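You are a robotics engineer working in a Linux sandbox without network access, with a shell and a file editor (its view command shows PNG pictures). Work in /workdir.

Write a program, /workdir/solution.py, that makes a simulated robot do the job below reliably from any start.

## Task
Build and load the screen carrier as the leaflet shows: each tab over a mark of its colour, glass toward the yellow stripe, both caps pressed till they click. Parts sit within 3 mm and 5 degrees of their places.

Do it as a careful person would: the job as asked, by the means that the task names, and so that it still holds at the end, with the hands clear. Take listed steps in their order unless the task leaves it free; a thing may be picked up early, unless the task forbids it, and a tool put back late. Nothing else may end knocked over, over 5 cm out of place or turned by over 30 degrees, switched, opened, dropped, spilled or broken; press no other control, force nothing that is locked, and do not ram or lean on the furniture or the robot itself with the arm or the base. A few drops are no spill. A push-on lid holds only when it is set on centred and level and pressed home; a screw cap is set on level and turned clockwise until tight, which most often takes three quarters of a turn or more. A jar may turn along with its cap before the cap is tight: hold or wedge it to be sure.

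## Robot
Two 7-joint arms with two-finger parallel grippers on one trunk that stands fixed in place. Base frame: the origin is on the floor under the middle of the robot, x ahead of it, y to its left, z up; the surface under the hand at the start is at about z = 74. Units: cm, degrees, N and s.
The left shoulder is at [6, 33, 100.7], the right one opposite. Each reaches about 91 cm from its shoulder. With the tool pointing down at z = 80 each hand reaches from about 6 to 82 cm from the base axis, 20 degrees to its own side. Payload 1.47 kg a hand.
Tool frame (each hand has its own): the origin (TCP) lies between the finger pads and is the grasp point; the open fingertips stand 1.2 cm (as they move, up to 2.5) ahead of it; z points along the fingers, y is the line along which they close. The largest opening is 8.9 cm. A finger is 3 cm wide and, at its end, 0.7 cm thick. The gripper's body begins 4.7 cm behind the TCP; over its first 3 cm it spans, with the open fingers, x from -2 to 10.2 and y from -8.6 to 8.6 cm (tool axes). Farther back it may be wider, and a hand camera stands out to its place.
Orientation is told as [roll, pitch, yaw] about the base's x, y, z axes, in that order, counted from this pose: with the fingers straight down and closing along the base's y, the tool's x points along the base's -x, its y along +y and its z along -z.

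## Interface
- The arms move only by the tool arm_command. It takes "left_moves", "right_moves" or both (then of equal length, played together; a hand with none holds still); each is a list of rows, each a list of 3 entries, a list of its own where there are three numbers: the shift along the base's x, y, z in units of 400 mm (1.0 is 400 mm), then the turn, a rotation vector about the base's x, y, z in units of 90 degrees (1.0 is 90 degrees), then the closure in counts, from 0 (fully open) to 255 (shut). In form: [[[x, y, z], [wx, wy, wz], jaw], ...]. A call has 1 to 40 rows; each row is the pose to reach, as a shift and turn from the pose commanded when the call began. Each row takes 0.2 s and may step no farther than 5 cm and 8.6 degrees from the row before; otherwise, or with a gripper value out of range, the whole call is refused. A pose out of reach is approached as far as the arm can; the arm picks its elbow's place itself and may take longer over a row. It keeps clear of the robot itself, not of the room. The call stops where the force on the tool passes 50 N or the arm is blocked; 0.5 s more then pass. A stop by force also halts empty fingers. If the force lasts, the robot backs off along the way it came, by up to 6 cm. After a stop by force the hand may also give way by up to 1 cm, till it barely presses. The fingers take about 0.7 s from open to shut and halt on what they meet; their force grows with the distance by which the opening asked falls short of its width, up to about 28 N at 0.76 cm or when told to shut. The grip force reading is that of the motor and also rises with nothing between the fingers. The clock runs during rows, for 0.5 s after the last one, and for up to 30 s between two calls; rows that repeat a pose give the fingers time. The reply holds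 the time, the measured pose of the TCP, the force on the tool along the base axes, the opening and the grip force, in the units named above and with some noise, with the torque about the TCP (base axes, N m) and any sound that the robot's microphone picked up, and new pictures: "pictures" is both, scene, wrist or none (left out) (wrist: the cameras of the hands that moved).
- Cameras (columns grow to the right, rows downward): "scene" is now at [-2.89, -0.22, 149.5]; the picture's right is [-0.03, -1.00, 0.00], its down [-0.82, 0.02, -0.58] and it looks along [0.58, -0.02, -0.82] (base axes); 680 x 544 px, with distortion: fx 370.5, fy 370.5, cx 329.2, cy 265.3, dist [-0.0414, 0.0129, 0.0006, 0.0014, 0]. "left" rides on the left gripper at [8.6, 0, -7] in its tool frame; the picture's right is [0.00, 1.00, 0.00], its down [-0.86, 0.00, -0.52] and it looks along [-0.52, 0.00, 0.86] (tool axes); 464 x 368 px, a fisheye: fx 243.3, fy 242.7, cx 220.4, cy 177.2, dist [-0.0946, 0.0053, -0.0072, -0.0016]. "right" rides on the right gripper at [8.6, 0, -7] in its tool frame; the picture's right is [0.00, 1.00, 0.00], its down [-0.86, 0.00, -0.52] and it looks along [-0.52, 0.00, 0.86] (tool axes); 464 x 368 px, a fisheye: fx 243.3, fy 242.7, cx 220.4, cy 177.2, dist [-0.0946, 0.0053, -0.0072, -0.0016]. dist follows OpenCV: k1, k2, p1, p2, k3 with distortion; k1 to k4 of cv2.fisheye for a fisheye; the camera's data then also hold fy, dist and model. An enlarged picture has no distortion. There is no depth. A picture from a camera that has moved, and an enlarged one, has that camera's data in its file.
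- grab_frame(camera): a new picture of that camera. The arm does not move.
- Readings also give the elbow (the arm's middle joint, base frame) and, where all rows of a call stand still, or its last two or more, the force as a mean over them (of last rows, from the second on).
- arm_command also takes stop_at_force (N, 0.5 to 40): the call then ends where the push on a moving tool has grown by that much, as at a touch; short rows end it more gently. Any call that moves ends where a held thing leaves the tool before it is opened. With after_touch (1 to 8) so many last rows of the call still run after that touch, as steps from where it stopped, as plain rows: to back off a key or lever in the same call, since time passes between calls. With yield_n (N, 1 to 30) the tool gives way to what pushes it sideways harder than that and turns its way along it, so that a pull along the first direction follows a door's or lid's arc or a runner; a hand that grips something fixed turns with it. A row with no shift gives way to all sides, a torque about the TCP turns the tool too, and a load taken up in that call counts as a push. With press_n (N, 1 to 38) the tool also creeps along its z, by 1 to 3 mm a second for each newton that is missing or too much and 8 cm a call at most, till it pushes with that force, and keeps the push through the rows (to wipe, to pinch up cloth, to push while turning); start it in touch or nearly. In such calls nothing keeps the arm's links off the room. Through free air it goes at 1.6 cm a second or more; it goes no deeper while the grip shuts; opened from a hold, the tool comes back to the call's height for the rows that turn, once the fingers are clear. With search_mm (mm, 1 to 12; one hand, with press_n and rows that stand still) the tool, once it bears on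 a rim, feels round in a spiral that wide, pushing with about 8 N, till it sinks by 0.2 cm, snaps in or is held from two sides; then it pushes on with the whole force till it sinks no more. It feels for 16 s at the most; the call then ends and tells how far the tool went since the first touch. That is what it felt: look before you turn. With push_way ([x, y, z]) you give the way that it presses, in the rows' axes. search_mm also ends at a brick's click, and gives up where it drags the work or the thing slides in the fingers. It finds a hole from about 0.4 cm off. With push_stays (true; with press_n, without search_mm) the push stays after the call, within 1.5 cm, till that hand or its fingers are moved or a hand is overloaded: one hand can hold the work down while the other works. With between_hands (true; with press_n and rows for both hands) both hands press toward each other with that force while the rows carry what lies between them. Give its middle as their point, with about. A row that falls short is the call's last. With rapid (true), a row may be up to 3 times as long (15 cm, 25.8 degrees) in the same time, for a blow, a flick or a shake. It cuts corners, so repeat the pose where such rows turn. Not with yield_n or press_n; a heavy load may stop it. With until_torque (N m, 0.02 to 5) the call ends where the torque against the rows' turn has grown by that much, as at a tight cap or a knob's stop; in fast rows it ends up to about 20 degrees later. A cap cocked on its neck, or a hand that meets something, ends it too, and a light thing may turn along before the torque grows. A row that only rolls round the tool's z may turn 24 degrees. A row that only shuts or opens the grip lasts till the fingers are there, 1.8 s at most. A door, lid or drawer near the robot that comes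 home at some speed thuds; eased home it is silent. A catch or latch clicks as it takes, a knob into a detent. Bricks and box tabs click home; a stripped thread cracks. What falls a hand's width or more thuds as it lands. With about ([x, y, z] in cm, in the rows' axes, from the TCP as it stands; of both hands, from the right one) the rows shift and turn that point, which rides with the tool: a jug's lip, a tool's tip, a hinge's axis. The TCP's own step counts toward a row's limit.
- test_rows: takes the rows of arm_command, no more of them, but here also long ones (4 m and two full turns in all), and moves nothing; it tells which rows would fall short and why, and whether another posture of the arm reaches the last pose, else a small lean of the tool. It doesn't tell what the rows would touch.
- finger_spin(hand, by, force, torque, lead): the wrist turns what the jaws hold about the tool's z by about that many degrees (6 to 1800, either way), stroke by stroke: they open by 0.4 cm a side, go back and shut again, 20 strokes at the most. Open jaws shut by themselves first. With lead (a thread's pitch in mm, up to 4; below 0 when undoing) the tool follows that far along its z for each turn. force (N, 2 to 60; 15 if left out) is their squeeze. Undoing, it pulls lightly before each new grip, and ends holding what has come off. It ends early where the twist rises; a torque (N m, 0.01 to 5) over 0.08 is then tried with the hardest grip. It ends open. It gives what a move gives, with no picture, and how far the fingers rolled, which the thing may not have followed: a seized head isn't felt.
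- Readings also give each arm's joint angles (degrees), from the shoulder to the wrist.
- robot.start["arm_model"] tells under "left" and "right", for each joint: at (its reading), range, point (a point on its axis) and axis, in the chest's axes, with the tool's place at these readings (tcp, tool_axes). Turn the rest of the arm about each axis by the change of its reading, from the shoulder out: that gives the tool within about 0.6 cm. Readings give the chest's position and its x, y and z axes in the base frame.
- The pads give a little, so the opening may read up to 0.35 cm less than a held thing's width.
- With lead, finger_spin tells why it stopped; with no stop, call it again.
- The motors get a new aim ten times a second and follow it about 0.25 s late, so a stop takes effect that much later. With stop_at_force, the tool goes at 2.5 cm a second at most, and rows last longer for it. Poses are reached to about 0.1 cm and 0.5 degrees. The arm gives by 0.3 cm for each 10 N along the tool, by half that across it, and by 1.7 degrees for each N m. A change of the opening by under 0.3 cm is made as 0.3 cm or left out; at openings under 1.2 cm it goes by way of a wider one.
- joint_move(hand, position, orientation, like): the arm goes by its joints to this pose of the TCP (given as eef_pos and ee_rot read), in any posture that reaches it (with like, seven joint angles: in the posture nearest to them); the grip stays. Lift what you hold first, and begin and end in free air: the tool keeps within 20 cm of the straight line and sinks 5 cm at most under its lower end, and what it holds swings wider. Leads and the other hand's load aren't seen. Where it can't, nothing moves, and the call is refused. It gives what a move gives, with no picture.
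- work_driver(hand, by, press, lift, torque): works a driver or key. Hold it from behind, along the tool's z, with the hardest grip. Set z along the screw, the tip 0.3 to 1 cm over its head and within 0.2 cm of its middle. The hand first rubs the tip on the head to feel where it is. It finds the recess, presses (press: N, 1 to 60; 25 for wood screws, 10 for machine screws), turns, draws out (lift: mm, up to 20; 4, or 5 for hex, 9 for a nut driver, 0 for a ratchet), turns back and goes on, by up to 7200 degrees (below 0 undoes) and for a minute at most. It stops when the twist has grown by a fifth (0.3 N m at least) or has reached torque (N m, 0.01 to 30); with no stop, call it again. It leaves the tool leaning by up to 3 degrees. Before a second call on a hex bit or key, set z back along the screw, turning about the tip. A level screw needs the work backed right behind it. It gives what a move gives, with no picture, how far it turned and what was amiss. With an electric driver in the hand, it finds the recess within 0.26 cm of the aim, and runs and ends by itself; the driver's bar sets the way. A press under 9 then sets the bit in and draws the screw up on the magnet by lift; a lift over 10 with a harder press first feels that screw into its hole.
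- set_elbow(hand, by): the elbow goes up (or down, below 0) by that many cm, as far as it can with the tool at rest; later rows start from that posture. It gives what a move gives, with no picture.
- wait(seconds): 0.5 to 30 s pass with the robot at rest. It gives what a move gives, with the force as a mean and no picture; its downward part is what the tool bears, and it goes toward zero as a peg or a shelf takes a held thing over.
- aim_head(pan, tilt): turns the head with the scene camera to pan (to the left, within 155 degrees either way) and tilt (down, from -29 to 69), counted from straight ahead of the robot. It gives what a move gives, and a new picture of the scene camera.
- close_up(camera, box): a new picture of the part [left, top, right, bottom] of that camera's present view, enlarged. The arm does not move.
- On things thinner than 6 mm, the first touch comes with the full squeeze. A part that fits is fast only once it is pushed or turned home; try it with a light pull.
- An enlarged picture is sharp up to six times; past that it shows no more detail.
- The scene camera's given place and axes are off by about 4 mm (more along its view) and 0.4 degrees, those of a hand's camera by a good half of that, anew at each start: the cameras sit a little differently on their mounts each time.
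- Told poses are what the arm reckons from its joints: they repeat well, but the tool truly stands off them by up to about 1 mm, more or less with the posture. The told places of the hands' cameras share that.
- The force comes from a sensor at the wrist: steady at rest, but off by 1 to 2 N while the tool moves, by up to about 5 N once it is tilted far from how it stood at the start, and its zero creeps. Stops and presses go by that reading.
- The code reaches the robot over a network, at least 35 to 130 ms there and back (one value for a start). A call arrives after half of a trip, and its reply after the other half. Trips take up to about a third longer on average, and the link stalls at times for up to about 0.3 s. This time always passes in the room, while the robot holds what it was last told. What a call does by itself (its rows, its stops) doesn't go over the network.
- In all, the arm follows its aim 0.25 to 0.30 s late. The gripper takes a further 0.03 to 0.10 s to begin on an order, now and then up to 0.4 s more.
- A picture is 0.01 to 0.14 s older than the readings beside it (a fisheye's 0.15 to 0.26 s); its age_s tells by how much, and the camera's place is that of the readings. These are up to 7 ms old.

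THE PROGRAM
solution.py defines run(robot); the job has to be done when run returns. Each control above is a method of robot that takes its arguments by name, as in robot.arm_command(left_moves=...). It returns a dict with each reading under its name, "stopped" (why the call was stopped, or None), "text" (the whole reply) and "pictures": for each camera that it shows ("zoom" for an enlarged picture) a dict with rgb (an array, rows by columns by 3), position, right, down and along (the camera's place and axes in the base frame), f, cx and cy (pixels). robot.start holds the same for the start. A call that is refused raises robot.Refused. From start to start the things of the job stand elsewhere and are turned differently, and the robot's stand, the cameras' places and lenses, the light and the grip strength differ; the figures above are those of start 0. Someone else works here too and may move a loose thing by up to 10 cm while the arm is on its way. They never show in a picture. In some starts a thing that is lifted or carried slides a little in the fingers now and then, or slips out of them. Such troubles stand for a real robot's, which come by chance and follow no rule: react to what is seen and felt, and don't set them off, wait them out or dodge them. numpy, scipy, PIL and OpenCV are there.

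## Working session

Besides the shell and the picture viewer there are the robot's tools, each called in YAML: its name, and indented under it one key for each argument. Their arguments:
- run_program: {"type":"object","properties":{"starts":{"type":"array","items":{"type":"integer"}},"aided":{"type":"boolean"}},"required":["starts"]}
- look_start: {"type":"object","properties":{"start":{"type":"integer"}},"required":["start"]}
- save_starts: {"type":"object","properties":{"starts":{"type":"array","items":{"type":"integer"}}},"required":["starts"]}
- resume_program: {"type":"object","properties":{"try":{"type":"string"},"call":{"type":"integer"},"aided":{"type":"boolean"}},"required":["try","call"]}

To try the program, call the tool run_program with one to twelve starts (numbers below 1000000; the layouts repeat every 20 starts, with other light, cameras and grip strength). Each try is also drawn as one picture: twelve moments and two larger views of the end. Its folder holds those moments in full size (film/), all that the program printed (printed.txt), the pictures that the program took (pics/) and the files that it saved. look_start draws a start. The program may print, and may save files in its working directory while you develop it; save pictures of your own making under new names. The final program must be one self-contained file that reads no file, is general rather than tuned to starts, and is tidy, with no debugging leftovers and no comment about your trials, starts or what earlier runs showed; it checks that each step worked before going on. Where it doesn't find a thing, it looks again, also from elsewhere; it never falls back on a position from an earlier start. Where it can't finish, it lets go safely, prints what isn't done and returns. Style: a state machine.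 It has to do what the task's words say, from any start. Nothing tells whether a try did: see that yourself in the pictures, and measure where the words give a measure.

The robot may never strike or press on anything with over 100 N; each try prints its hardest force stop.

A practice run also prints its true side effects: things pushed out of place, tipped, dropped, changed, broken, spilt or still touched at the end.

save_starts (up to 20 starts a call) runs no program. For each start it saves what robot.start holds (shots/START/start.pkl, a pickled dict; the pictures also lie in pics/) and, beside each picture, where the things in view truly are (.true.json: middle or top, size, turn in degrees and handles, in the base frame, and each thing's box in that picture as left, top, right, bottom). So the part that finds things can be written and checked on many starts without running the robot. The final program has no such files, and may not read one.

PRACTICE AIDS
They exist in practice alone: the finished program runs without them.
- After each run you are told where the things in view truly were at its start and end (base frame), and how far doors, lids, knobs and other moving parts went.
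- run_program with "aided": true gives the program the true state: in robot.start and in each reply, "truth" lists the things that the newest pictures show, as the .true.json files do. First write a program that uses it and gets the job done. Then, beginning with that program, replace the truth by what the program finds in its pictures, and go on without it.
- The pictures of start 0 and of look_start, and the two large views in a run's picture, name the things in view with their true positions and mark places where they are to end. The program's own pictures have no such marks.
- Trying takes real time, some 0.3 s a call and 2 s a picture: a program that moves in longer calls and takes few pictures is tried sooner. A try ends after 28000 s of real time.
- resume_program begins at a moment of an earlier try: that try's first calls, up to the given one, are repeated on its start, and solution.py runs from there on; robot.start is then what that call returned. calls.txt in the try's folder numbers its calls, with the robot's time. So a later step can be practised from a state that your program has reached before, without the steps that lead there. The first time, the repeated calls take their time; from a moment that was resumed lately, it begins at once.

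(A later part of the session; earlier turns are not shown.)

run_program:
  starts: [20,21,22,23,24,25,26,27,28,29,30,31]
  aided: true

```text
start 20: the program ran to its end; ended at 16 s after 8 calls; force stops 0; side effects: none; picture: runs/011_start20/film.png
truly, at the start (base frame, cm): carrier base middle [49.6, -5.1, 74.8], turned -83.0 degrees; ribbed side panel middle [45.8, 22.3, 77.8], turned -87.0 degrees; notched cross rail middle [46.2, 15.0, 77.3], turned 3.0 degrees; ribbed side panel middle [46.0, 18.5, 77.8], turned -87.0 degrees; notched cross rail middle [46.4, 11.2, 77.3], turned 3.0 degrees; keeper bar middle [54.6, 35.8, 74.5], turned 98.0 degrees; green-tabbed screen middle [52.2, -28.6, 78.9], turned -91.0 degrees; green-tabbed screen middle [43.5, -28.5, 78.9], turned -91.0 degrees; green-tabbed screen middle [58.0, -28.6, 78.9], turned 89.0 degrees; purple-tabbed screen middle [40.6, -28.5, 79.0], turned -91.0 degrees; purple-tabbed screen middle [49.3, -28.6, 79.0], turned 89.0 degrees; red-tabbed screen middle [46.4, -28.5, 79.1], turned -91.0 degrees; red-tabbed screen middle [55.1, -28.6, 79.1], turned -91.0 degrees; locking cap middle [59.6, -42.6, 74.8], turned -136.0 degrees; locking cap middle [66.4, -28.7, 74.8], turned 134.0 degrees; slotted panel holder middle [46.1, 16.9, 74.7], turned -87.0 degrees
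truly, at the end (base frame, cm): carrier base middle [49.6, -5.1, 74.8], turned -83.0 degrees; ribbed side panel middle [45.8, 22.3, 77.8], turned -87.0 degrees; notched cross rail middle [46.2, 15.0, 77.3], turned 3.0 degrees; ribbed side panel middle [46.0, 18.5, 77.8], turned -87.0 degrees; notched cross rail middle [46.4, 11.2, 77.3], turned 3.0 degrees; keeper bar middle [54.6, 35.8, 74.5], turned 98.0 degrees; green-tabbed screen middle [52.2, -28.6, 78.9], turned -91.0 degrees; green-tabbed screen middle [43.5, -28.5, 78.9], turned -91.0 degrees; green-tabbed screen middle [58.0, -28.6, 78.9], turned 89.0 degrees; purple-tabbed screen middle [40.6, -28.5, 79.0], turned -91.0 degrees; purple-tabbed screen middle [49.3, -28.6, 79.0], turned 89.0 degrees; red-tabbed screen middle [46.4, -28.5, 79.1], turned -91.0 degrees; red-tabbed screen middle [55.1, -28.6, 79.1], turned -91.0 degrees; locking cap middle [59.6, -42.6, 74.8], turned -136.0 degrees; locking cap middle [66.4, -28.7, 74.8], turned 134.0 degrees; slotted screen holder middle [49.3, -28.6, 75.1], turned -91.0 degrees
left [35.96, 56.96, 102.02] [0.1, -0.2, -140.1] [-25.5, -18.5, -11.5, 126.4, -3.7, 72.0, 4.6] [1.6, 32.13, 130.1] 7.5 None
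right [35.95, -57.01, 101.95] [0.0, 0.1, 140.2] [-0.7, -22.2, -32.6, 126.5, -12.4, 72.7, 12.2] [-1.01, -35.71, 129.51] 14.9 None
283.8 (544, 680, 3) 104.33595302363392 553.4038163422133 190.3802480106982 363.5675506597892
[104, 190, 258, 363] 870.7 804.8 237.7 (545, 680, 3)
[250, 190, 407, 363] 887.8 342.5 237.2 (545, 680, 3)
[399, 190, 553, 363] 875.3 -120.1 237.6 (545, 680, 3)

start 21: the program ran to its end; ended at 16 s after 8 calls; force stops 0; side effects: none; picture: runs/011_start21/film.png
truly, at the start (base frame, cm): carrier base middle [58.9, -8.3, 74.8], turned -88.0 degrees; ribbed side panel middle [56.6, 21.9, 77.8], turned -86.0 degrees; notched cross rail middle [57.1, 14.7, 77.3], turned 4.0 degrees; ribbed side panel middle [56.8, 18.2, 77.8], turned -86.0 degrees; notched cross rail middle [57.3, 10.9, 77.3], turned 4.0 degrees; keeper bar middle [53.1, 35.7, 74.5], turned -102.0 degrees; green-tabbed screen middle [55.9, -30.9, 78.9], turned -87.0 degrees; green-tabbed screen middle [47.2, -31.4, 78.9], turned -87.0 degrees; green-tabbed screen middle [61.6, -30.5, 78.9], turned 93.0 degrees; purple-tabbed screen middle [44.3, -31.6, 79.0], turned -87.0 degrees; purple-tabbed screen middle [53.0, -31.1, 79.0], turned 93.0 degrees; red-tabbed screen middle [50.1, -31.2, 79.1], turned -87.0 degrees; red-tabbed screen middle [58.8, -30.7, 79.1], turned -87.0 degrees; locking cap middle [41.1, -48.4, 74.8], turned 167.0 degrees; locking cap middle [56.8, -44.7, 74.8], turned -163.0 degrees; slotted panel holder middle [57.0, 16.6, 74.7], turned -86.0 degrees
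truly, at the end (base frame, cm): carrier base middle [58.9, -8.3, 74.8], turned -88.0 degrees; ribbed side panel middle [56.6, 21.9, 77.8], turned -86.0 degrees; notched cross rail middle [57.1, 14.7, 77.3], turned 4.0 degrees; ribbed side panel middle [56.8, 18.2, 77.8], turned -86.0 degrees; notched cross rail middle [57.3, 10.9, 77.3], turned 4.0 degrees; keeper bar middle [53.1, 35.7, 74.5], turned -102.0 degrees; green-tabbed screen middle [55.9, -30.9, 78.9], turned -87.0 degrees; green-tabbed screen middle [47.2, -31.4, 78.9], turned -87.0 degrees; green-tabbed screen middle [61.6, -30.5, 78.9], turned 93.0 degrees; purple-tabbed screen middle [44.3, -31.6, 79.0], turned -87.0 degrees; purple-tabbed screen middle [53.0, -31.1, 79.0], turned 93.0 degrees; red-tabbed screen middle [50.1, -31.2, 79.1], turned -87.0 degrees; red-tabbed screen middle [58.8, -30.7, 79.1], turned -87.0 degrees; locking cap middle [41.1, -48.4, 74.8], turned 167.0 degrees; locking cap middle [56.8, -44.7, 74.8], turned -163.0 degrees; slotted screen holder middle [53.0, -31.1, 75.1], turned -87.0 degrees
left [35.99, 56.97, 101.98] [0.2, 0.1, -140.1] [-27.0, -18.5, -10.3, 126.7, -3.3, 71.5, 4.2] [1.61, 31.81, 130.11] 7.4 None
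right [36.0, -57.03, 101.99] [-0.1, -0.2, 139.8] [5.4, -23.4, -37.6, 126.0, -14.5, 73.6, 14.5] [-1.49, -36.9, 129.21] 14.9 None
278.9 (544, 680, 3) 108.28781155641818 549.6020330636353 191.67378516822626 361.8114445921086
[108, 191, 259, 361] 871.2 805.4 238.5 (545, 680, 3)
[251, 191, 406, 361] 887.8 342.6 238.2 (545, 680, 3)
[398, 191, 549, 361] 875.1 -120.1 238.5 (545, 680, 3)

start 22: the program ran to its end; ended at 16 s after 8 calls; force stops 0; side effects: none; picture: runs/011_start22/film.png
truly, at the start (base frame, cm): carrier base middle [58.1, 4.1, 74.8], turned 91.0 degrees; ribbed side panel middle [64.3, 36.2, 77.8], turned -92.0 degrees; notched cross rail middle [64.1, 29.0, 77.3], turned -2.0 degrees; ribbed side panel middle [64.2, 32.4, 77.8], turned -92.0 degrees; notched cross rail middle [64.0, 25.2, 77.3], turned -2.0 degrees; keeper bar middle [74.9, 54.3, 74.5], turned -49.0 degrees; green-tabbed screen middle [62.7, -18.0, 78.9], turned -91.0 degrees; green-tabbed screen middle [54.0, -17.8, 78.9], turned -91.0 degrees; green-tabbed screen middle [68.5, -18.2, 78.9], turned 89.0 degrees; purple-tabbed screen middle [51.1, -17.8, 79.0], turned -91.0 degrees; purple-tabbed screen middle [59.8, -18.0, 79.0], turned 89.0 degrees; red-tabbed screen middle [56.9, -17.9, 79.1], turned -91.0 degrees; red-tabbed screen middle [65.6, -18.1, 79.1], turned -91.0 degrees; locking cap middle [48.0, -32.6, 74.8], turned -67.0 degrees; locking cap middle [77.2, -17.8, 74.8], turned 41.0 degrees; slotted panel holder middle [64.2, 30.9, 74.7], turned -92.0 degrees
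truly, at the end (base frame, cm): carrier base middle [58.1, 4.1, 74.8], turned 91.0 degrees; ribbed side panel middle [64.3, 36.2, 77.8], turned -92.0 degrees; notched cross rail middle [64.1, 29.0, 77.3], turned -2.0 degrees; ribbed side panel middle [64.2, 32.4, 77.8], turned -92.0 degrees; notched cross rail middle [64.0, 25.2, 77.3], turned -2.0 degrees; keeper bar middle [74.9, 54.3, 74.5], turned -49.0 degrees; green-tabbed screen middle [62.7, -18.0, 78.9], turned -91.0 degrees; green-tabbed screen middle [54.0, -17.8, 78.9], turned -91.0 degrees; green-tabbed screen middle [68.5, -18.2, 78.9], turned 89.0 degrees; purple-tabbed screen middle [51.1, -17.8, 79.0], turned -91.0 degrees; purple-tabbed screen middle [59.8, -18.0, 79.0], turned 89.0 degrees; red-tabbed screen middle [56.9, -17.9, 79.1], turned -91.0 degrees; red-tabbed screen middle [65.6, -18.1, 79.1], turned -91.0 degrees; locking cap middle [48.0, -32.6, 74.8], turned -67.0 degrees; locking cap middle [77.2, -17.8, 74.8], turned 41.0 degrees
left [36.0, 56.94, 102.04] [0.2, 0.0, -140.0] [16.8, -28.1, -46.1, 125.8, -20.3, 75.4, 19.6] [-3.11, 39.69, 128.3] 7.4 None
right [36.0, -57.0, 101.95] [-0.2, 0.1, 140.2] [9.1, -25.0, -40.5, 126.2, -16.4, 73.8, 15.8] [-2.11, -37.7, 128.92] 14.8 None
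363.5 (544, 680, 3) 41.932787455819835 617.1777381075408 169.4502280722325 391.2404556256733
[41, 169, 237, 391] 869.6 805.2 236.8 (545, 680, 3)
[229, 169, 429, 391] 886.3 340.9 236.3 (545, 680, 3)
[421, 169, 617, 391] 873.9 -123.8 236.7 (545, 680, 3)

start 23: the program ran to its end; ended at 17 s after 8 calls; force stops 0; side effects: none; picture: runs/011_start23/film.png
truly, at the start (base frame, cm): carrier base middle [58.3, -10.0, 74.8], turned -90.0 degrees; ribbed side panel middle [57.7, 16.5, 77.8], turned -95.0 degrees; notched cross rail middle [57.1, 9.2, 77.3], turned -5.0 degrees; ribbed side panel middle [57.4, 12.7, 77.8], turned -95.0 degrees; notched cross rail middle [56.8, 5.4, 77.3], turned -5.0 degrees; keeper bar middle [69.8, 27.5, 74.5], turned 110.0 degrees; green-tabbed screen middle [63.3, -31.3, 78.9], turned -89.0 degrees; green-tabbed screen middle [54.6, -31.4, 78.9], turned -89.0 degrees; green-tabbed screen middle [69.1, -31.2, 78.9], turned 91.0 degrees; purple-tabbed screen middle [51.7, -31.4, 79.0], turned -89.0 degrees; purple-tabbed screen middle [60.4, -31.3, 79.0], turned 91.0 degrees; red-tabbed screen middle [57.5, -31.4, 79.1], turned -89.0 degrees; red-tabbed screen middle [66.2, -31.2, 79.1], turned -89.0 degrees; locking cap middle [73.0, -44.5, 74.8], turned -30.0 degrees; locking cap middle [44.6, -40.3, 74.8], turned 100.0 degrees; slotted panel holder middle [57.2, 11.1, 74.7], turned -95.0 degrees
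truly, at the end (base frame, cm): carrier base middle [58.3, -10.0, 74.8], turned -90.0 degrees; ribbed side panel middle [57.7, 16.5, 77.8], turned -95.0 degrees; notched cross rail middle [57.1, 9.2, 77.3], turned -5.0 degrees; ribbed side panel middle [57.4, 12.7, 77.8], turned -95.0 degrees; notched cross rail middle [56.8, 5.4, 77.3], turned -5.0 degrees; keeper bar middle [69.8, 27.5, 74.5], turned 110.0 degrees; green-tabbed screen middle [63.3, -31.3, 78.9], turned -89.0 degrees; green-tabbed screen middle [54.6, -31.4, 78.9], turned -89.0 degrees; green-tabbed screen middle [69.1, -31.2, 78.9], turned 91.0 degrees; purple-tabbed screen middle [51.7, -31.4, 79.0], turned -89.0 degrees; purple-tabbed screen middle [60.4, -31.3, 79.0], turned 91.0 degrees; red-tabbed screen middle [57.5, -31.4, 79.1], turned -89.0 degrees; red-tabbed screen middle [66.2, -31.2, 79.1], turned -89.0 degrees; locking cap middle [73.0, -44.5, 74.8], turned -30.0 degrees; locking cap middle [44.6, -40.3, 74.8], turned 100.0 degrees; slotted screen holder middle [60.4, -31.3, 75.1], turned -89.0 degrees
left [35.94, 56.99, 102.01] [0.0, 0.1, -140.0] [-23.1, -18.8, -13.6, 126.7, -4.6, 71.6, 5.4] [1.3, 32.29, 130.12] 7.5 None
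right [35.98, -57.02, 102.02] [-0.1, 0.0, 140.0] [-7.1, -20.7, -27.4, 126.3, -9.7, 72.5, 10.0] [-0.2, -34.71, 129.79] 14.9 None
367.7 (544, 680, 3) 38.65628826663544 620.4926036266777 168.36837811608507 392.7149014681715
[38, 168, 236, 392] 871.7 805.8 237.1 (545, 680, 3)
[228, 168, 430, 392] 888.3 340.9 236.6 (545, 680, 3)
[422, 168, 620, 392] 876.0 -124.3 237.0 (545, 680, 3)

start 24: the program ran to its end; ended at 14 s after 7 calls; force stops 0; side effects: none; picture: runs/011_start24/film.png
truly, at the start (base frame, cm): carrier base middle [56.5, -5.2, 74.8], turned -75.0 degrees; ribbed side panel middle [62.9, 25.6, 77.8], turned -93.0 degrees; notched cross rail middle [62.6, 18.3, 77.3], turned -3.0 degrees; ribbed side panel middle [62.7, 21.8, 77.8], turned -93.0 degrees; notched cross rail middle [62.4, 14.5, 77.3], turned -3.0 degrees; keeper bar middle [60.9, 41.3, 74.5], turned -97.0 degrees; green-tabbed screen middle [64.0, -32.8, 78.9], turned -85.0 degrees; green-tabbed screen middle [55.4, -33.6, 78.9], turned -85.0 degrees; green-tabbed screen middle [69.8, -32.3, 78.9], turned 95.0 degrees; purple-tabbed screen middle [52.5, -33.8, 79.0], turned -85.0 degrees; purple-tabbed screen middle [61.2, -33.1, 79.0], turned 95.0 degrees; red-tabbed screen middle [58.3, -33.3, 79.1], turned -85.0 degrees; red-tabbed screen middle [66.9, -32.5, 79.1], turned -85.0 degrees; locking cap middle [40.6, -45.7, 74.8], turned 116.0 degrees; locking cap middle [39.8, -26.5, 74.8], turned 18.0 degrees; slotted screen holder middle [61.2, -33.1, 75.1], turned -85.0 degrees
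truly, at the end (base frame, cm): carrier base middle [56.5, -5.2, 74.8], turned -75.0 degrees; ribbed side panel middle [62.9, 25.6, 77.8], turned -93.0 degrees; notched cross rail middle [62.6, 18.3, 77.3], turned -3.0 degrees; ribbed side panel middle [62.7, 21.8, 77.8], turned -93.0 degrees; notched cross rail middle [62.4, 14.5, 77.3], turned -3.0 degrees; keeper bar middle [60.9, 41.3, 74.5], turned -97.0 degrees; green-tabbed screen middle [64.0, -32.8, 78.9], turned -85.0 degrees; green-tabbed screen middle [55.4, -33.6, 78.9], turned -85.0 degrees; green-tabbed screen middle [69.8, -32.3, 78.9], turned 95.0 degrees; purple-tabbed screen middle [52.5, -33.8, 79.0], turned -85.0 degrees; purple-tabbed screen middle [61.2, -33.1, 79.0], turned 95.0 degrees; red-tabbed screen middle [58.3, -33.3, 79.1], turned -85.0 degrees; red-tabbed screen middle [66.9, -32.5, 79.1], turned -85.0 degrees; locking cap middle [40.6, -45.7, 74.8], turned 116.0 degrees; locking cap middle [39.8, -26.5, 74.8], turned 18.0 degrees; slotted screen holder middle [61.2, -33.1, 75.1], turned -85.0 degrees
left [36.0, 57.02, 101.99] [0.1, 0.0, -140.0] [-25.2, -18.5, -11.8, 126.6, -3.9, 71.6, 4.8] [1.49, 32.09, 130.09] 7.3 None
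right [36.03, -57.0, 102.03] [-0.1, -0.2, 140.2] [-46.3, -18.0, 6.7, 126.3, 2.2, 71.9, -0.8] [3.6, -29.58, 130.18] 12.1 None
356.4 (544, 680, 3) 47.18396945302379 611.1127487714476 171.25224124659982 388.4237686984253
[47, 171, 239, 388] 872.0 805.7 237.2 (545, 680, 3)
[231, 171, 427, 388] 888.8 340.9 236.8 (545, 680, 3)
[419, 171, 611, 388] 876.1 -124.1 237.2 (545, 680, 3)

start 25: the program ran to its end; ended at 14 s after 7 calls; force stops 0; side effects: none; picture: runs/011_start25/film.png
truly, at the start (base frame, cm): carrier base middle [58.6, -1.2, 74.8], turned -103.0 degrees; ribbed side panel middle [57.5, 27.3, 77.8], turned -85.0 degrees; notched cross rail middle [58.2, 20.1, 77.3], turned 5.0 degrees; ribbed side panel middle [57.9, 23.5, 77.8], turned -85.0 degrees; notched cross rail middle [58.5, 16.3, 77.3], turned 5.0 degrees; keeper bar middle [54.9, 36.2, 74.5], turned 97.0 degrees; green-tabbed screen middle [64.8, -28.7, 78.9], turned -97.0 degrees; green-tabbed screen middle [56.1, -27.7, 78.9], turned -97.0 degrees; green-tabbed screen middle [70.5, -29.4, 78.9], turned 83.0 degrees; purple-tabbed screen middle [53.3, -27.3, 79.0], turned -97.0 degrees; purple-tabbed screen middle [61.9, -28.4, 79.0], turned 83.0 degrees; red-tabbed screen middle [59.0, -28.0, 79.1], turned -97.0 degrees; red-tabbed screen middle [67.7, -29.1, 79.1], turned -97.0 degrees; locking cap middle [47.1, -22.4, 74.8], turned 23.0 degrees; locking cap middle [46.5, -30.8, 74.8], turned -77.0 degrees; slotted panel holder middle [58.0, 22.0, 74.7], turned -85.0 degrees
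truly, at the end (base frame, cm): carrier base middle [58.6, -1.2, 74.8], turned -103.0 degrees; ribbed side panel middle [57.5, 27.3, 77.8], turned -85.0 degrees; notched cross rail middle [58.2, 20.1, 77.3], turned 5.0 degrees; ribbed side panel middle [57.9, 23.5, 77.8], turned -85.0 degrees; notched cross rail middle [58.5, 16.3, 77.3], turned 5.0 degrees; keeper bar middle [54.9, 36.2, 74.5], turned 97.0 degrees; green-tabbed screen middle [64.8, -28.7, 78.9], turned -97.0 degrees; green-tabbed screen middle [56.1, -27.7, 78.9], turned -97.0 degrees; green-tabbed screen middle [70.5, -29.4, 78.9], turned 83.0 degrees; purple-tabbed screen middle [53.3, -27.3, 79.0], turned -97.0 degrees; purple-tabbed screen middle [61.9, -28.4, 79.0], turned 83.0 degrees; red-tabbed screen middle [59.0, -28.0, 79.1], turned -97.0 degrees; red-tabbed screen middle [67.7, -29.1, 79.1], turned -97.0 degrees; locking cap middle [47.1, -22.4, 74.8], turned 23.0 degrees; locking cap middle [46.5, -30.8, 74.8], turned -77.0 degrees
left [36.01, 57.03, 101.99] [0.2, 0.0, -140.0] [-27.7, -18.4, -9.7, 126.6, -3.0, 71.6, 4.0] [1.69, 31.81, 130.09] 7.3 None
right [36.0, -57.05, 101.98] [0.0, -0.1, 139.9] [-9.5, -20.2, -25.3, 126.3, -8.9, 72.3, 9.4] [0.09, -34.3, 129.81] 12.1 None
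328.0 (544, 680, 3) 69.64911691814251 588.6558441910744 178.71196679931126 378.62746185199137
[69, 178, 246, 378] 870.5 805.9 238.3 (545, 680, 3)
[238, 178, 419, 378] 887.7 342.2 237.8 (545, 680, 3)
[411, 178, 588, 378] 875.3 -121.7 238.2 (545, 680, 3)

start 26: the program ran to its end; ended at 17 s after 8 calls; force stops 0; side effects: none; picture: runs/011_start26/film.png
truly, at the start (base frame, cm): carrier base middle [55.2, -6.8, 74.8], turned 102.0 degrees; ribbed side panel middle [49.7, 21.3, 77.8], turned -88.0 degrees; notched cross rail middle [50.0, 14.0, 77.3], turned 2.0 degrees; ribbed side panel middle [49.9, 17.5, 77.8], turned -88.0 degrees; notched cross rail middle [50.2, 10.2, 77.3], turned 2.0 degrees; keeper bar middle [55.3, 35.5, 74.5], turned 68.0 degrees; green-tabbed screen middle [62.7, -33.4, 78.9], turned -88.0 degrees; green-tabbed screen middle [54.0, -33.7, 78.9], turned -88.0 degrees; green-tabbed screen middle [68.5, -33.2, 78.9], turned 92.0 degrees; purple-tabbed screen middle [51.1, -33.8, 79.0], turned -88.0 degrees; purple-tabbed screen middle [59.8, -33.5, 79.0], turned 92.0 degrees; red-tabbed screen middle [56.9, -33.6, 79.1], turned -88.0 degrees; red-tabbed screen middle [65.6, -33.3, 79.1], turned -88.0 degrees; locking cap middle [53.8, -57.7, 74.8], turned -48.0 degrees; locking cap middle [45.2, -27.6, 74.8], turned 120.0 degrees; slotted panel holder middle [49.9, 15.9, 74.7], turned -88.0 degrees
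truly, at the end (base frame, cm): carrier base middle [55.2, -6.8, 74.8], turned 102.0 degrees; ribbed side panel middle [49.7, 21.3, 77.8], turned -88.0 degrees; notched cross rail middle [50.0, 14.0, 77.3], turned 2.0 degrees; ribbed side panel middle [49.9, 17.5, 77.8], turned -88.0 degrees; notched cross rail middle [50.2, 10.2, 77.3], turned 2.0 degrees; keeper bar middle [55.3, 35.5, 74.5], turned 68.0 degrees; green-tabbed screen middle [62.7, -33.4, 78.9], turned -88.0 degrees; green-tabbed screen middle [54.0, -33.7, 78.9], turned -88.0 degrees; green-tabbed screen middle [68.5, -33.2, 78.9], turned 92.0 degrees; purple-tabbed screen middle [51.1, -33.8, 79.0], turned -88.0 degrees; purple-tabbed screen middle [59.8, -33.5, 79.0], turned 92.0 degrees; red-tabbed screen middle [56.9, -33.6, 79.1], turned -88.0 degrees; red-tabbed screen middle [65.6, -33.3, 79.1], turned -88.0 degrees; locking cap middle [53.8, -57.7, 74.8], turned -48.0 degrees; locking cap middle [45.2, -27.6, 74.8], turned 120.0 degrees; slotted screen holder middle [59.8, -33.5, 75.1], turned -88.0 degrees
left [35.98, 57.06, 102.05] [0.2, -0.1, -139.9] [-26.7, -18.3, -10.6, 126.3, -3.3, 71.8, 4.4] [1.71, 31.93, 130.09] 7.5 None
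right [35.98, -56.98, 102.0] [-0.2, -0.2, 140.1] [1.7, -22.5, -34.7, 126.1, -12.9, 73.2, 12.8] [-1.1, -36.19, 129.42] 15.0 None
307.9 (544, 680, 3) 85.05634227550931 572.2678957417852 184.13265151153033 372.1573465320447
[85, 184, 251, 372] 869.7 805.6 236.1 (545, 680, 3)
[243, 184, 413, 372] 886.3 343.8 235.6 (545, 680, 3)
[405, 184, 572, 372] 874.0 -119.6 236.0 (545, 680, 3)

start 27: the program ran to its end; ended at 16 s after 8 calls; force stops 0; side effects: none; picture: runs/011_start27/film.png
truly, at the start (base frame, cm): carrier base middle [60.4, 9.3, 74.8], turned -2.0 degrees; ribbed side panel middle [62.9, 37.5, 77.8], turned -81.0 degrees; notched cross rail middle [64.1, 30.4, 77.3], turned 9.0 degrees; ribbed side panel middle [63.6, 33.8, 77.8], turned -81.0 degrees; notched cross rail middle [64.8, 26.6, 77.3], turned 9.0 degrees; keeper bar middle [73.9, 52.0, 74.5], turned 61.0 degrees; green-tabbed screen middle [72.6, -14.6, 78.9], turned -91.0 degrees; green-tabbed screen middle [63.9, -14.4, 78.9], turned -91.0 degrees; green-tabbed screen middle [78.4, -14.7, 78.9], turned 89.0 degrees; purple-tabbed screen middle [61.0, -14.4, 79.0], turned -91.0 degrees; purple-tabbed screen middle [69.7, -14.6, 79.0], turned 89.0 degrees; red-tabbed screen middle [66.8, -14.5, 79.1], turned -91.0 degrees; red-tabbed screen middle [75.5, -14.7, 79.1], turned -91.0 degrees; locking cap middle [80.3, -28.7, 74.8], turned -55.0 degrees; slotted panel holder middle [63.8, 32.2, 74.7], turned -81.0 degrees; slotted screen holder middle [69.7, -14.6, 75.1], turned -91.0 degrees
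truly, at the end (base frame, cm): carrier base middle [60.4, 9.3, 74.8], turned -2.0 degrees; ribbed side panel middle [62.9, 37.5, 77.8], turned -81.0 degrees; notched cross rail middle [64.1, 30.4, 77.3], turned 9.0 degrees; ribbed side panel middle [63.6, 33.8, 77.8], turned -81.0 degrees; notched cross rail middle [64.8, 26.6, 77.3], turned 9.0 degrees; keeper bar middle [73.9, 52.0, 74.5], turned 61.0 degrees; green-tabbed screen middle [72.6, -14.6, 78.9], turned -91.0 degrees; green-tabbed screen middle [63.9, -14.4, 78.9], turned -91.0 degrees; green-tabbed screen middle [78.4, -14.7, 78.9], turned 89.0 degrees; purple-tabbed screen middle [61.0, -14.4, 79.0], turned -91.0 degrees; purple-tabbed screen middle [69.7, -14.6, 79.0], turned 89.0 degrees; red-tabbed screen middle [66.8, -14.5, 79.1], turned -91.0 degrees; red-tabbed screen middle [75.5, -14.7, 79.1], turned -91.0 degrees; locking cap middle [87.1, -20.9, 74.8], turned -81.0 degrees; locking cap middle [80.3, -28.7, 74.8], turned -55.0 degrees
left [35.94, 57.01, 101.98] [-0.2, 0.0, -140.0] [-11.4, -20.1, -23.6, 126.6, -8.5, 72.1, 8.9] [0.2, 34.0, 129.91] 7.5 None
right [35.95, -57.04, 101.96] [-0.2, 0.1, 140.1] [7.9, -24.6, -39.6, 126.2, -15.8, 73.7, 15.3] [-1.98, -37.51, 129.0] 14.9 None
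294.0 (544, 680, 3) 96.11177127476856 561.3461692955339 187.73200898172553 367.23999803659194
[96, 187, 255, 367] 866.8 803.2 237.5 (545, 680, 3)
[247, 187, 410, 367] 884.0 342.5 237.0 (545, 680, 3)
[402, 187, 561, 367] 871.7 -118.9 237.5 (545, 680, 3)

start 28: the program ran to its end; ended at 11 s after 6 calls; force stops 0; side effects: none; picture: runs/011_start28/film.png
truly, at the start (base frame, cm): carrier base middle [67.1, 1.0, 74.8], turned -99.0 degrees; ribbed side panel middle [65.3, 30.8, 77.8], turned -105.0 degrees; notched cross rail middle [63.5, 23.8, 77.3], turned -15.0 degrees; ribbed side panel middle [64.4, 27.1, 77.8], turned -105.0 degrees; notched cross rail middle [62.5, 20.1, 77.3], turned -15.0 degrees; keeper bar middle [67.8, 45.4, 74.5], turned 67.0 degrees; green-tabbed screen middle [69.6, -23.1, 78.9], turned -84.0 degrees; green-tabbed screen middle [60.9, -23.9, 78.9], turned -84.0 degrees; green-tabbed screen middle [75.3, -22.5, 78.9], turned 96.0 degrees; purple-tabbed screen middle [58.0, -24.2, 79.0], turned -84.0 degrees; purple-tabbed screen middle [66.7, -23.4, 79.0], turned 96.0 degrees; red-tabbed screen middle [63.8, -23.7, 79.1], turned -84.0 degrees; red-tabbed screen middle [72.5, -22.8, 79.1], turned -84.0 degrees; locking cap middle [61.4, -41.5, 74.8], turned 20.0 degrees; locking cap middle [50.4, -22.5, 74.8], turned -123.0 degrees
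truly, at the end (base frame, cm): carrier base middle [67.1, 1.0, 74.8], turned -99.0 degrees; ribbed side panel middle [65.3, 30.8, 77.8], turned -105.0 degrees; notched cross rail middle [63.5, 23.8, 77.3], turned -15.0 degrees; ribbed side panel middle [64.4, 27.1, 77.8], turned -105.0 degrees; notched cross rail middle [62.5, 20.1, 77.3], turned -15.0 degrees; keeper bar middle [67.8, 45.4, 74.5], turned 67.0 degrees; green-tabbed screen middle [69.6, -23.1, 78.9], turned -84.0 degrees; green-tabbed screen middle [60.9, -23.9, 78.9], turned -84.0 degrees; green-tabbed screen middle [75.3, -22.5, 78.9], turned 96.0 degrees; purple-tabbed screen middle [58.0, -24.2, 79.0], turned -84.0 degrees; purple-tabbed screen middle [66.7, -23.4, 79.0], turned 96.0 degrees; red-tabbed screen middle [63.8, -23.7, 79.1], turned -84.0 degrees; red-tabbed screen middle [72.5, -22.8, 79.1], turned -84.0 degrees; locking cap middle [61.4, -41.5, 74.8], turned 20.0 degrees; locking cap middle [50.4, -22.5, 74.8], turned -123.0 degrees
left [36.04, 56.95, 101.96] [0.1, 0.0, -139.9] [-29.3, -18.4, -8.1, 126.7, -2.6, 71.5, 3.9] [1.9, 31.5, 130.08] 4.8 None
right [35.96, -57.04, 102.02] [0.0, -0.2, 139.9] [-9.2, -20.2, -25.6, 126.2, -9.0, 72.6, 9.4] [0.1, -34.31, 129.8] 9.6 None
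269.4 (544, 680, 3) 115.67822056515243 542.2729120075628 195.0250797687707 359.391393351849
[115, 195, 261, 359] 872.1 807.4 233.9 (545, 680, 3)
[253, 195, 404, 359] 888.7 342.7 233.6 (545, 680, 3)
[396, 195, 542, 359] 876.5 -122.3 234.0 (545, 680, 3)

start 29: the program ran to its end; ended at 16 s after 8 calls; force stops 0; side effects: none; picture: runs/011_start29/film.png
truly, at the start (base frame, cm): carrier base middle [59.2, 5.0, 74.8], turned -91.0 degrees; ribbed side panel middle [62.1, 31.1, 77.8], turned -95.0 degrees; notched cross rail middle [61.5, 23.8, 77.3], turned -5.0 degrees; ribbed side panel middle [61.8, 27.3, 77.8], turned -95.0 degrees; notched cross rail middle [61.2, 20.0, 77.3], turned -5.0 degrees; keeper bar middle [68.7, 49.9, 74.5], turned -31.0 degrees; green-tabbed screen middle [61.7, -20.7, 78.9], turned -104.0 degrees; green-tabbed screen middle [53.2, -18.6, 78.9], turned -104.0 degrees; green-tabbed screen middle [67.3, -22.1, 78.9], turned 76.0 degrees; purple-tabbed screen middle [50.4, -17.9, 79.0], turned -104.0 degrees; purple-tabbed screen middle [58.9, -20.0, 79.0], turned 76.0 degrees; red-tabbed screen middle [56.1, -19.3, 79.1], turned -104.0 degrees; red-tabbed screen middle [64.5, -21.4, 79.1], turned -104.0 degrees; locking cap middle [52.8, -36.5, 74.8], turned 26.0 degrees; slotted screen holder middle [58.9, -20.0, 75.1], turned -104.0 degrees; slotted panel holder middle [61.7, 25.7, 74.7], turned -95.0 degrees
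truly, at the end (base frame, cm): carrier base middle [59.2, 5.0, 74.8], turned -91.0 degrees; ribbed side panel middle [62.1, 31.1, 77.8], turned -95.0 degrees; notched cross rail middle [61.5, 23.8, 77.3], turned -5.0 degrees; ribbed side panel middle [61.8, 27.3, 77.8], turned -95.0 degrees; notched cross rail middle [61.2, 20.0, 77.3], turned -5.0 degrees; keeper bar middle [68.7, 49.9, 74.5], turned -31.0 degrees; green-tabbed screen middle [61.7, -20.7, 78.9], turned -104.0 degrees; green-tabbed screen middle [53.2, -18.6, 78.9], turned -104.0 degrees; green-tabbed screen middle [67.3, -22.1, 78.9], turned 76.0 degrees; purple-tabbed screen middle [50.4, -17.9, 79.0], turned -104.0 degrees; purple-tabbed screen middle [58.9, -20.0, 79.0], turned 76.0 degrees; red-tabbed screen middle [56.1, -19.3, 79.1], turned -104.0 degrees; red-tabbed screen middle [64.5, -21.4, 79.1], turned -104.0 degrees; locking cap middle [72.5, -36.8, 74.8], turned -57.0 degrees; locking cap middle [52.8, -36.5, 74.8], turned 26.0 degrees
left [35.98, 57.02, 102.0] [0.2, 0.0, -140.1] [-18.6, -19.2, -17.6, 126.6, -5.7, 71.8, 6.4] [0.91, 32.89, 129.99] 7.5 None
right [35.99, -56.98, 102.03] [0.2, 0.1, 140.2] [7.7, -24.5, -39.2, 126.2, -16.0, 73.8, 15.5] [-1.92, -37.4, 129.1] 14.9 None
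285.1 (544, 680, 3) 103.35256230377854 554.4668107837874 190.16573871117782 364.11620200067665
[103, 190, 257, 364] 870.0 805.5 236.1 (545, 680, 3)
[249, 190, 408, 364] 886.4 342.5 235.8 (545, 680, 3)
[400, 190, 554, 364] 874.1 -120.5 236.2 (545, 680, 3)

start 30: the program ran to its end; ended at 14 s after 7 calls; force stops 0; side effects: none; picture: runs/011_start30/film.png
truly, at the start (base frame, cm): carrier base middle [68.7, 2.7, 74.8], turned -83.0 degrees; ribbed side panel middle [70.4, 29.4, 77.8], turned -91.0 degrees; notched cross rail middle [70.3, 22.2, 77.3], turned -1.0 degrees; ribbed side panel middle [70.3, 25.6, 77.8], turned -91.0 degrees; notched cross rail middle [70.2, 18.4, 77.3], turned -1.0 degrees; keeper bar middle [64.6, 41.9, 74.5], turned 95.0 degrees; green-tabbed screen middle [73.8, -22.2, 78.9], turned -82.0 degrees; green-tabbed screen middle [65.2, -23.5, 78.9], turned -82.0 degrees; green-tabbed screen middle [79.5, -21.4, 78.9], turned 98.0 degrees; purple-tabbed screen middle [62.3, -23.9, 79.0], turned -82.0 degrees; purple-tabbed screen middle [70.9, -22.6, 79.0], turned 98.0 degrees; red-tabbed screen middle [68.1, -23.0, 79.1], turned -82.0 degrees; red-tabbed screen middle [76.7, -21.8, 79.1], turned -82.0 degrees; locking cap middle [53.1, -20.0, 74.8], turned -131.0 degrees; locking cap middle [64.2, -45.6, 74.8], turned 26.0 degrees; slotted screen holder middle [70.9, -22.6, 75.1], turned -82.0 degrees
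truly, at the end (base frame, cm): carrier base middle [68.7, 2.7, 74.8], turned -83.0 degrees; ribbed side panel middle [70.4, 29.4, 77.8], turned -91.0 degrees; notched cross rail middle [70.3, 22.2, 77.3], turned -1.0 degrees; ribbed side panel middle [70.3, 25.6, 77.8], turned -91.0 degrees; notched cross rail middle [70.2, 18.4, 77.3], turned -1.0 degrees; keeper bar middle [64.6, 41.9, 74.5], turned 95.0 degrees; green-tabbed screen middle [73.8, -22.2, 78.9], turned -82.0 degrees; green-tabbed screen middle [65.2, -23.5, 78.9], turned -82.0 degrees; green-tabbed screen middle [79.5, -21.4, 78.9], turned 98.0 degrees; purple-tabbed screen middle [62.3, -23.9, 79.0], turned -82.0 degrees; purple-tabbed screen middle [70.9, -22.6, 79.0], turned 98.0 degrees; red-tabbed screen middle [68.1, -23.0, 79.1], turned -82.0 degrees; red-tabbed screen middle [76.7, -21.8, 79.1], turned -82.0 degrees; locking cap middle [53.1, -20.0, 74.8], turned -131.0 degrees; locking cap middle [64.2, -45.6, 74.8], turned 26.0 degrees
left [35.99, 56.99, 102.02] [0.0, 0.3, -139.9] [-18.6, -19.4, -17.5, 126.8, -6.1, 71.5, 6.8] [0.81, 32.88, 130.01] 4.8 None
right [36.03, -56.96, 102.01] [-0.1, 0.1, 140.1] [14.7, -27.1, -44.5, 125.9, -19.2, 74.9, 18.6] [-2.69, -39.11, 128.5] 12.2 None
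302.1 (544, 680, 3) 90.25464063943733 569.0375261969252 186.16496865862823 370.810685602882
[90, 186, 253, 370] 872.2 805.4 235.3 (545, 680, 3)
[245, 186, 413, 370] 888.8 340.9 234.9 (545, 680, 3)
[405, 186, 569, 370] 876.6 -125.4 235.2 (545, 680, 3)

start 31: the program ran to its end; ended at 16 s after 8 calls; force stops 0; side effects: none; picture: runs/011_start31/film.png
truly, at the start (base frame, cm): carrier base middle [65.8, -4.4, 74.8], turned -74.0 degrees; ribbed side panel middle [68.8, 23.6, 77.8], turned -88.0 degrees; notched cross rail middle [69.0, 16.3, 77.3], turned 2.0 degrees; ribbed side panel middle [68.9, 19.8, 77.8], turned -88.0 degrees; notched cross rail middle [69.2, 12.5, 77.3], turned 2.0 degrees; keeper bar middle [60.3, 41.5, 74.5], turned -137.0 degrees; green-tabbed screen middle [73.9, -30.1, 78.9], turned -92.0 degrees; green-tabbed screen middle [65.2, -29.8, 78.9], turned -92.0 degrees; green-tabbed screen middle [79.7, -30.4, 78.9], turned 88.0 degrees; purple-tabbed screen middle [62.3, -29.7, 79.0], turned -92.0 degrees; purple-tabbed screen middle [71.0, -30.0, 79.0], turned 88.0 degrees; red-tabbed screen middle [68.1, -29.9, 79.1], turned -92.0 degrees; red-tabbed screen middle [76.8, -30.3, 79.1], turned -92.0 degrees; locking cap middle [73.4, -45.0, 74.8], turned -8.0 degrees; locking cap middle [56.5, -32.9, 74.8], turned 32.0 degrees; slotted panel holder middle [69.0, 18.2, 74.7], turned -88.0 degrees
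truly, at the end (base frame, cm): carrier base middle [65.8, -4.4, 74.8], turned -74.0 degrees; ribbed side panel middle [68.8, 23.6, 77.8], turned -88.0 degrees; notched cross rail middle [69.0, 16.3, 77.3], turned 2.0 degrees; ribbed side panel middle [68.9, 19.8, 77.8], turned -88.0 degrees; notched cross rail middle [69.2, 12.5, 77.3], turned 2.0 degrees; keeper bar middle [60.3, 41.5, 74.5], turned -137.0 degrees; green-tabbed screen middle [73.9, -30.1, 78.9], turned -92.0 degrees; green-tabbed screen middle [65.2, -29.8, 78.9], turned -92.0 degrees; green-tabbed screen middle [79.7, -30.4, 78.9], turned 88.0 degrees; purple-tabbed screen middle [62.3, -29.7, 79.0], turned -92.0 degrees; purple-tabbed screen middle [71.0, -30.0, 79.0], turned 88.0 degrees; red-tabbed screen middle [68.1, -29.9, 79.1], turned -92.0 degrees; red-tabbed screen middle [76.8, -30.3, 79.1], turned -92.0 degrees; locking cap middle [73.4, -45.0, 74.8], turned -8.0 degrees; locking cap middle [56.5, -32.9, 74.8], turned 32.0 degrees
left [36.04, 57.01, 101.99] [-0.2, 0.2, -140.0] [-25.6, -18.6, -11.3, 126.7, -4.0, 71.5, 4.9] [1.5, 32.02, 130.09] 7.5 None
right [36.01, -57.01, 102.03] [-0.1, -0.1, 139.8] [6.3, -23.8, -38.3, 126.0, -15.0, 73.6, 15.0] [-1.71, -37.1, 129.2] 14.9 None
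347.3 (544, 680, 3) 54.79201246500514 604.3874684512093 173.87866243236806 385.8218026584072
[54, 173, 241, 385] 870.0 805.2 237.6 (545, 680, 3)
[233, 173, 425, 385] 886.5 340.8 237.3 (545, 680, 3)
[417, 173, 604, 385] 874.1 -123.7 237.7 (545, 680, 3)
```

```bash
cd /workdir; sed -i '/print(/d' dev/e8.py; cat src/a_geometry.py src/d_arm.py dev/e8.py > solution.py; ls runs/011_start20
```

```text
calls.txt
film
film.png
pics
printed.txt
solution.py
survey.pkl
```

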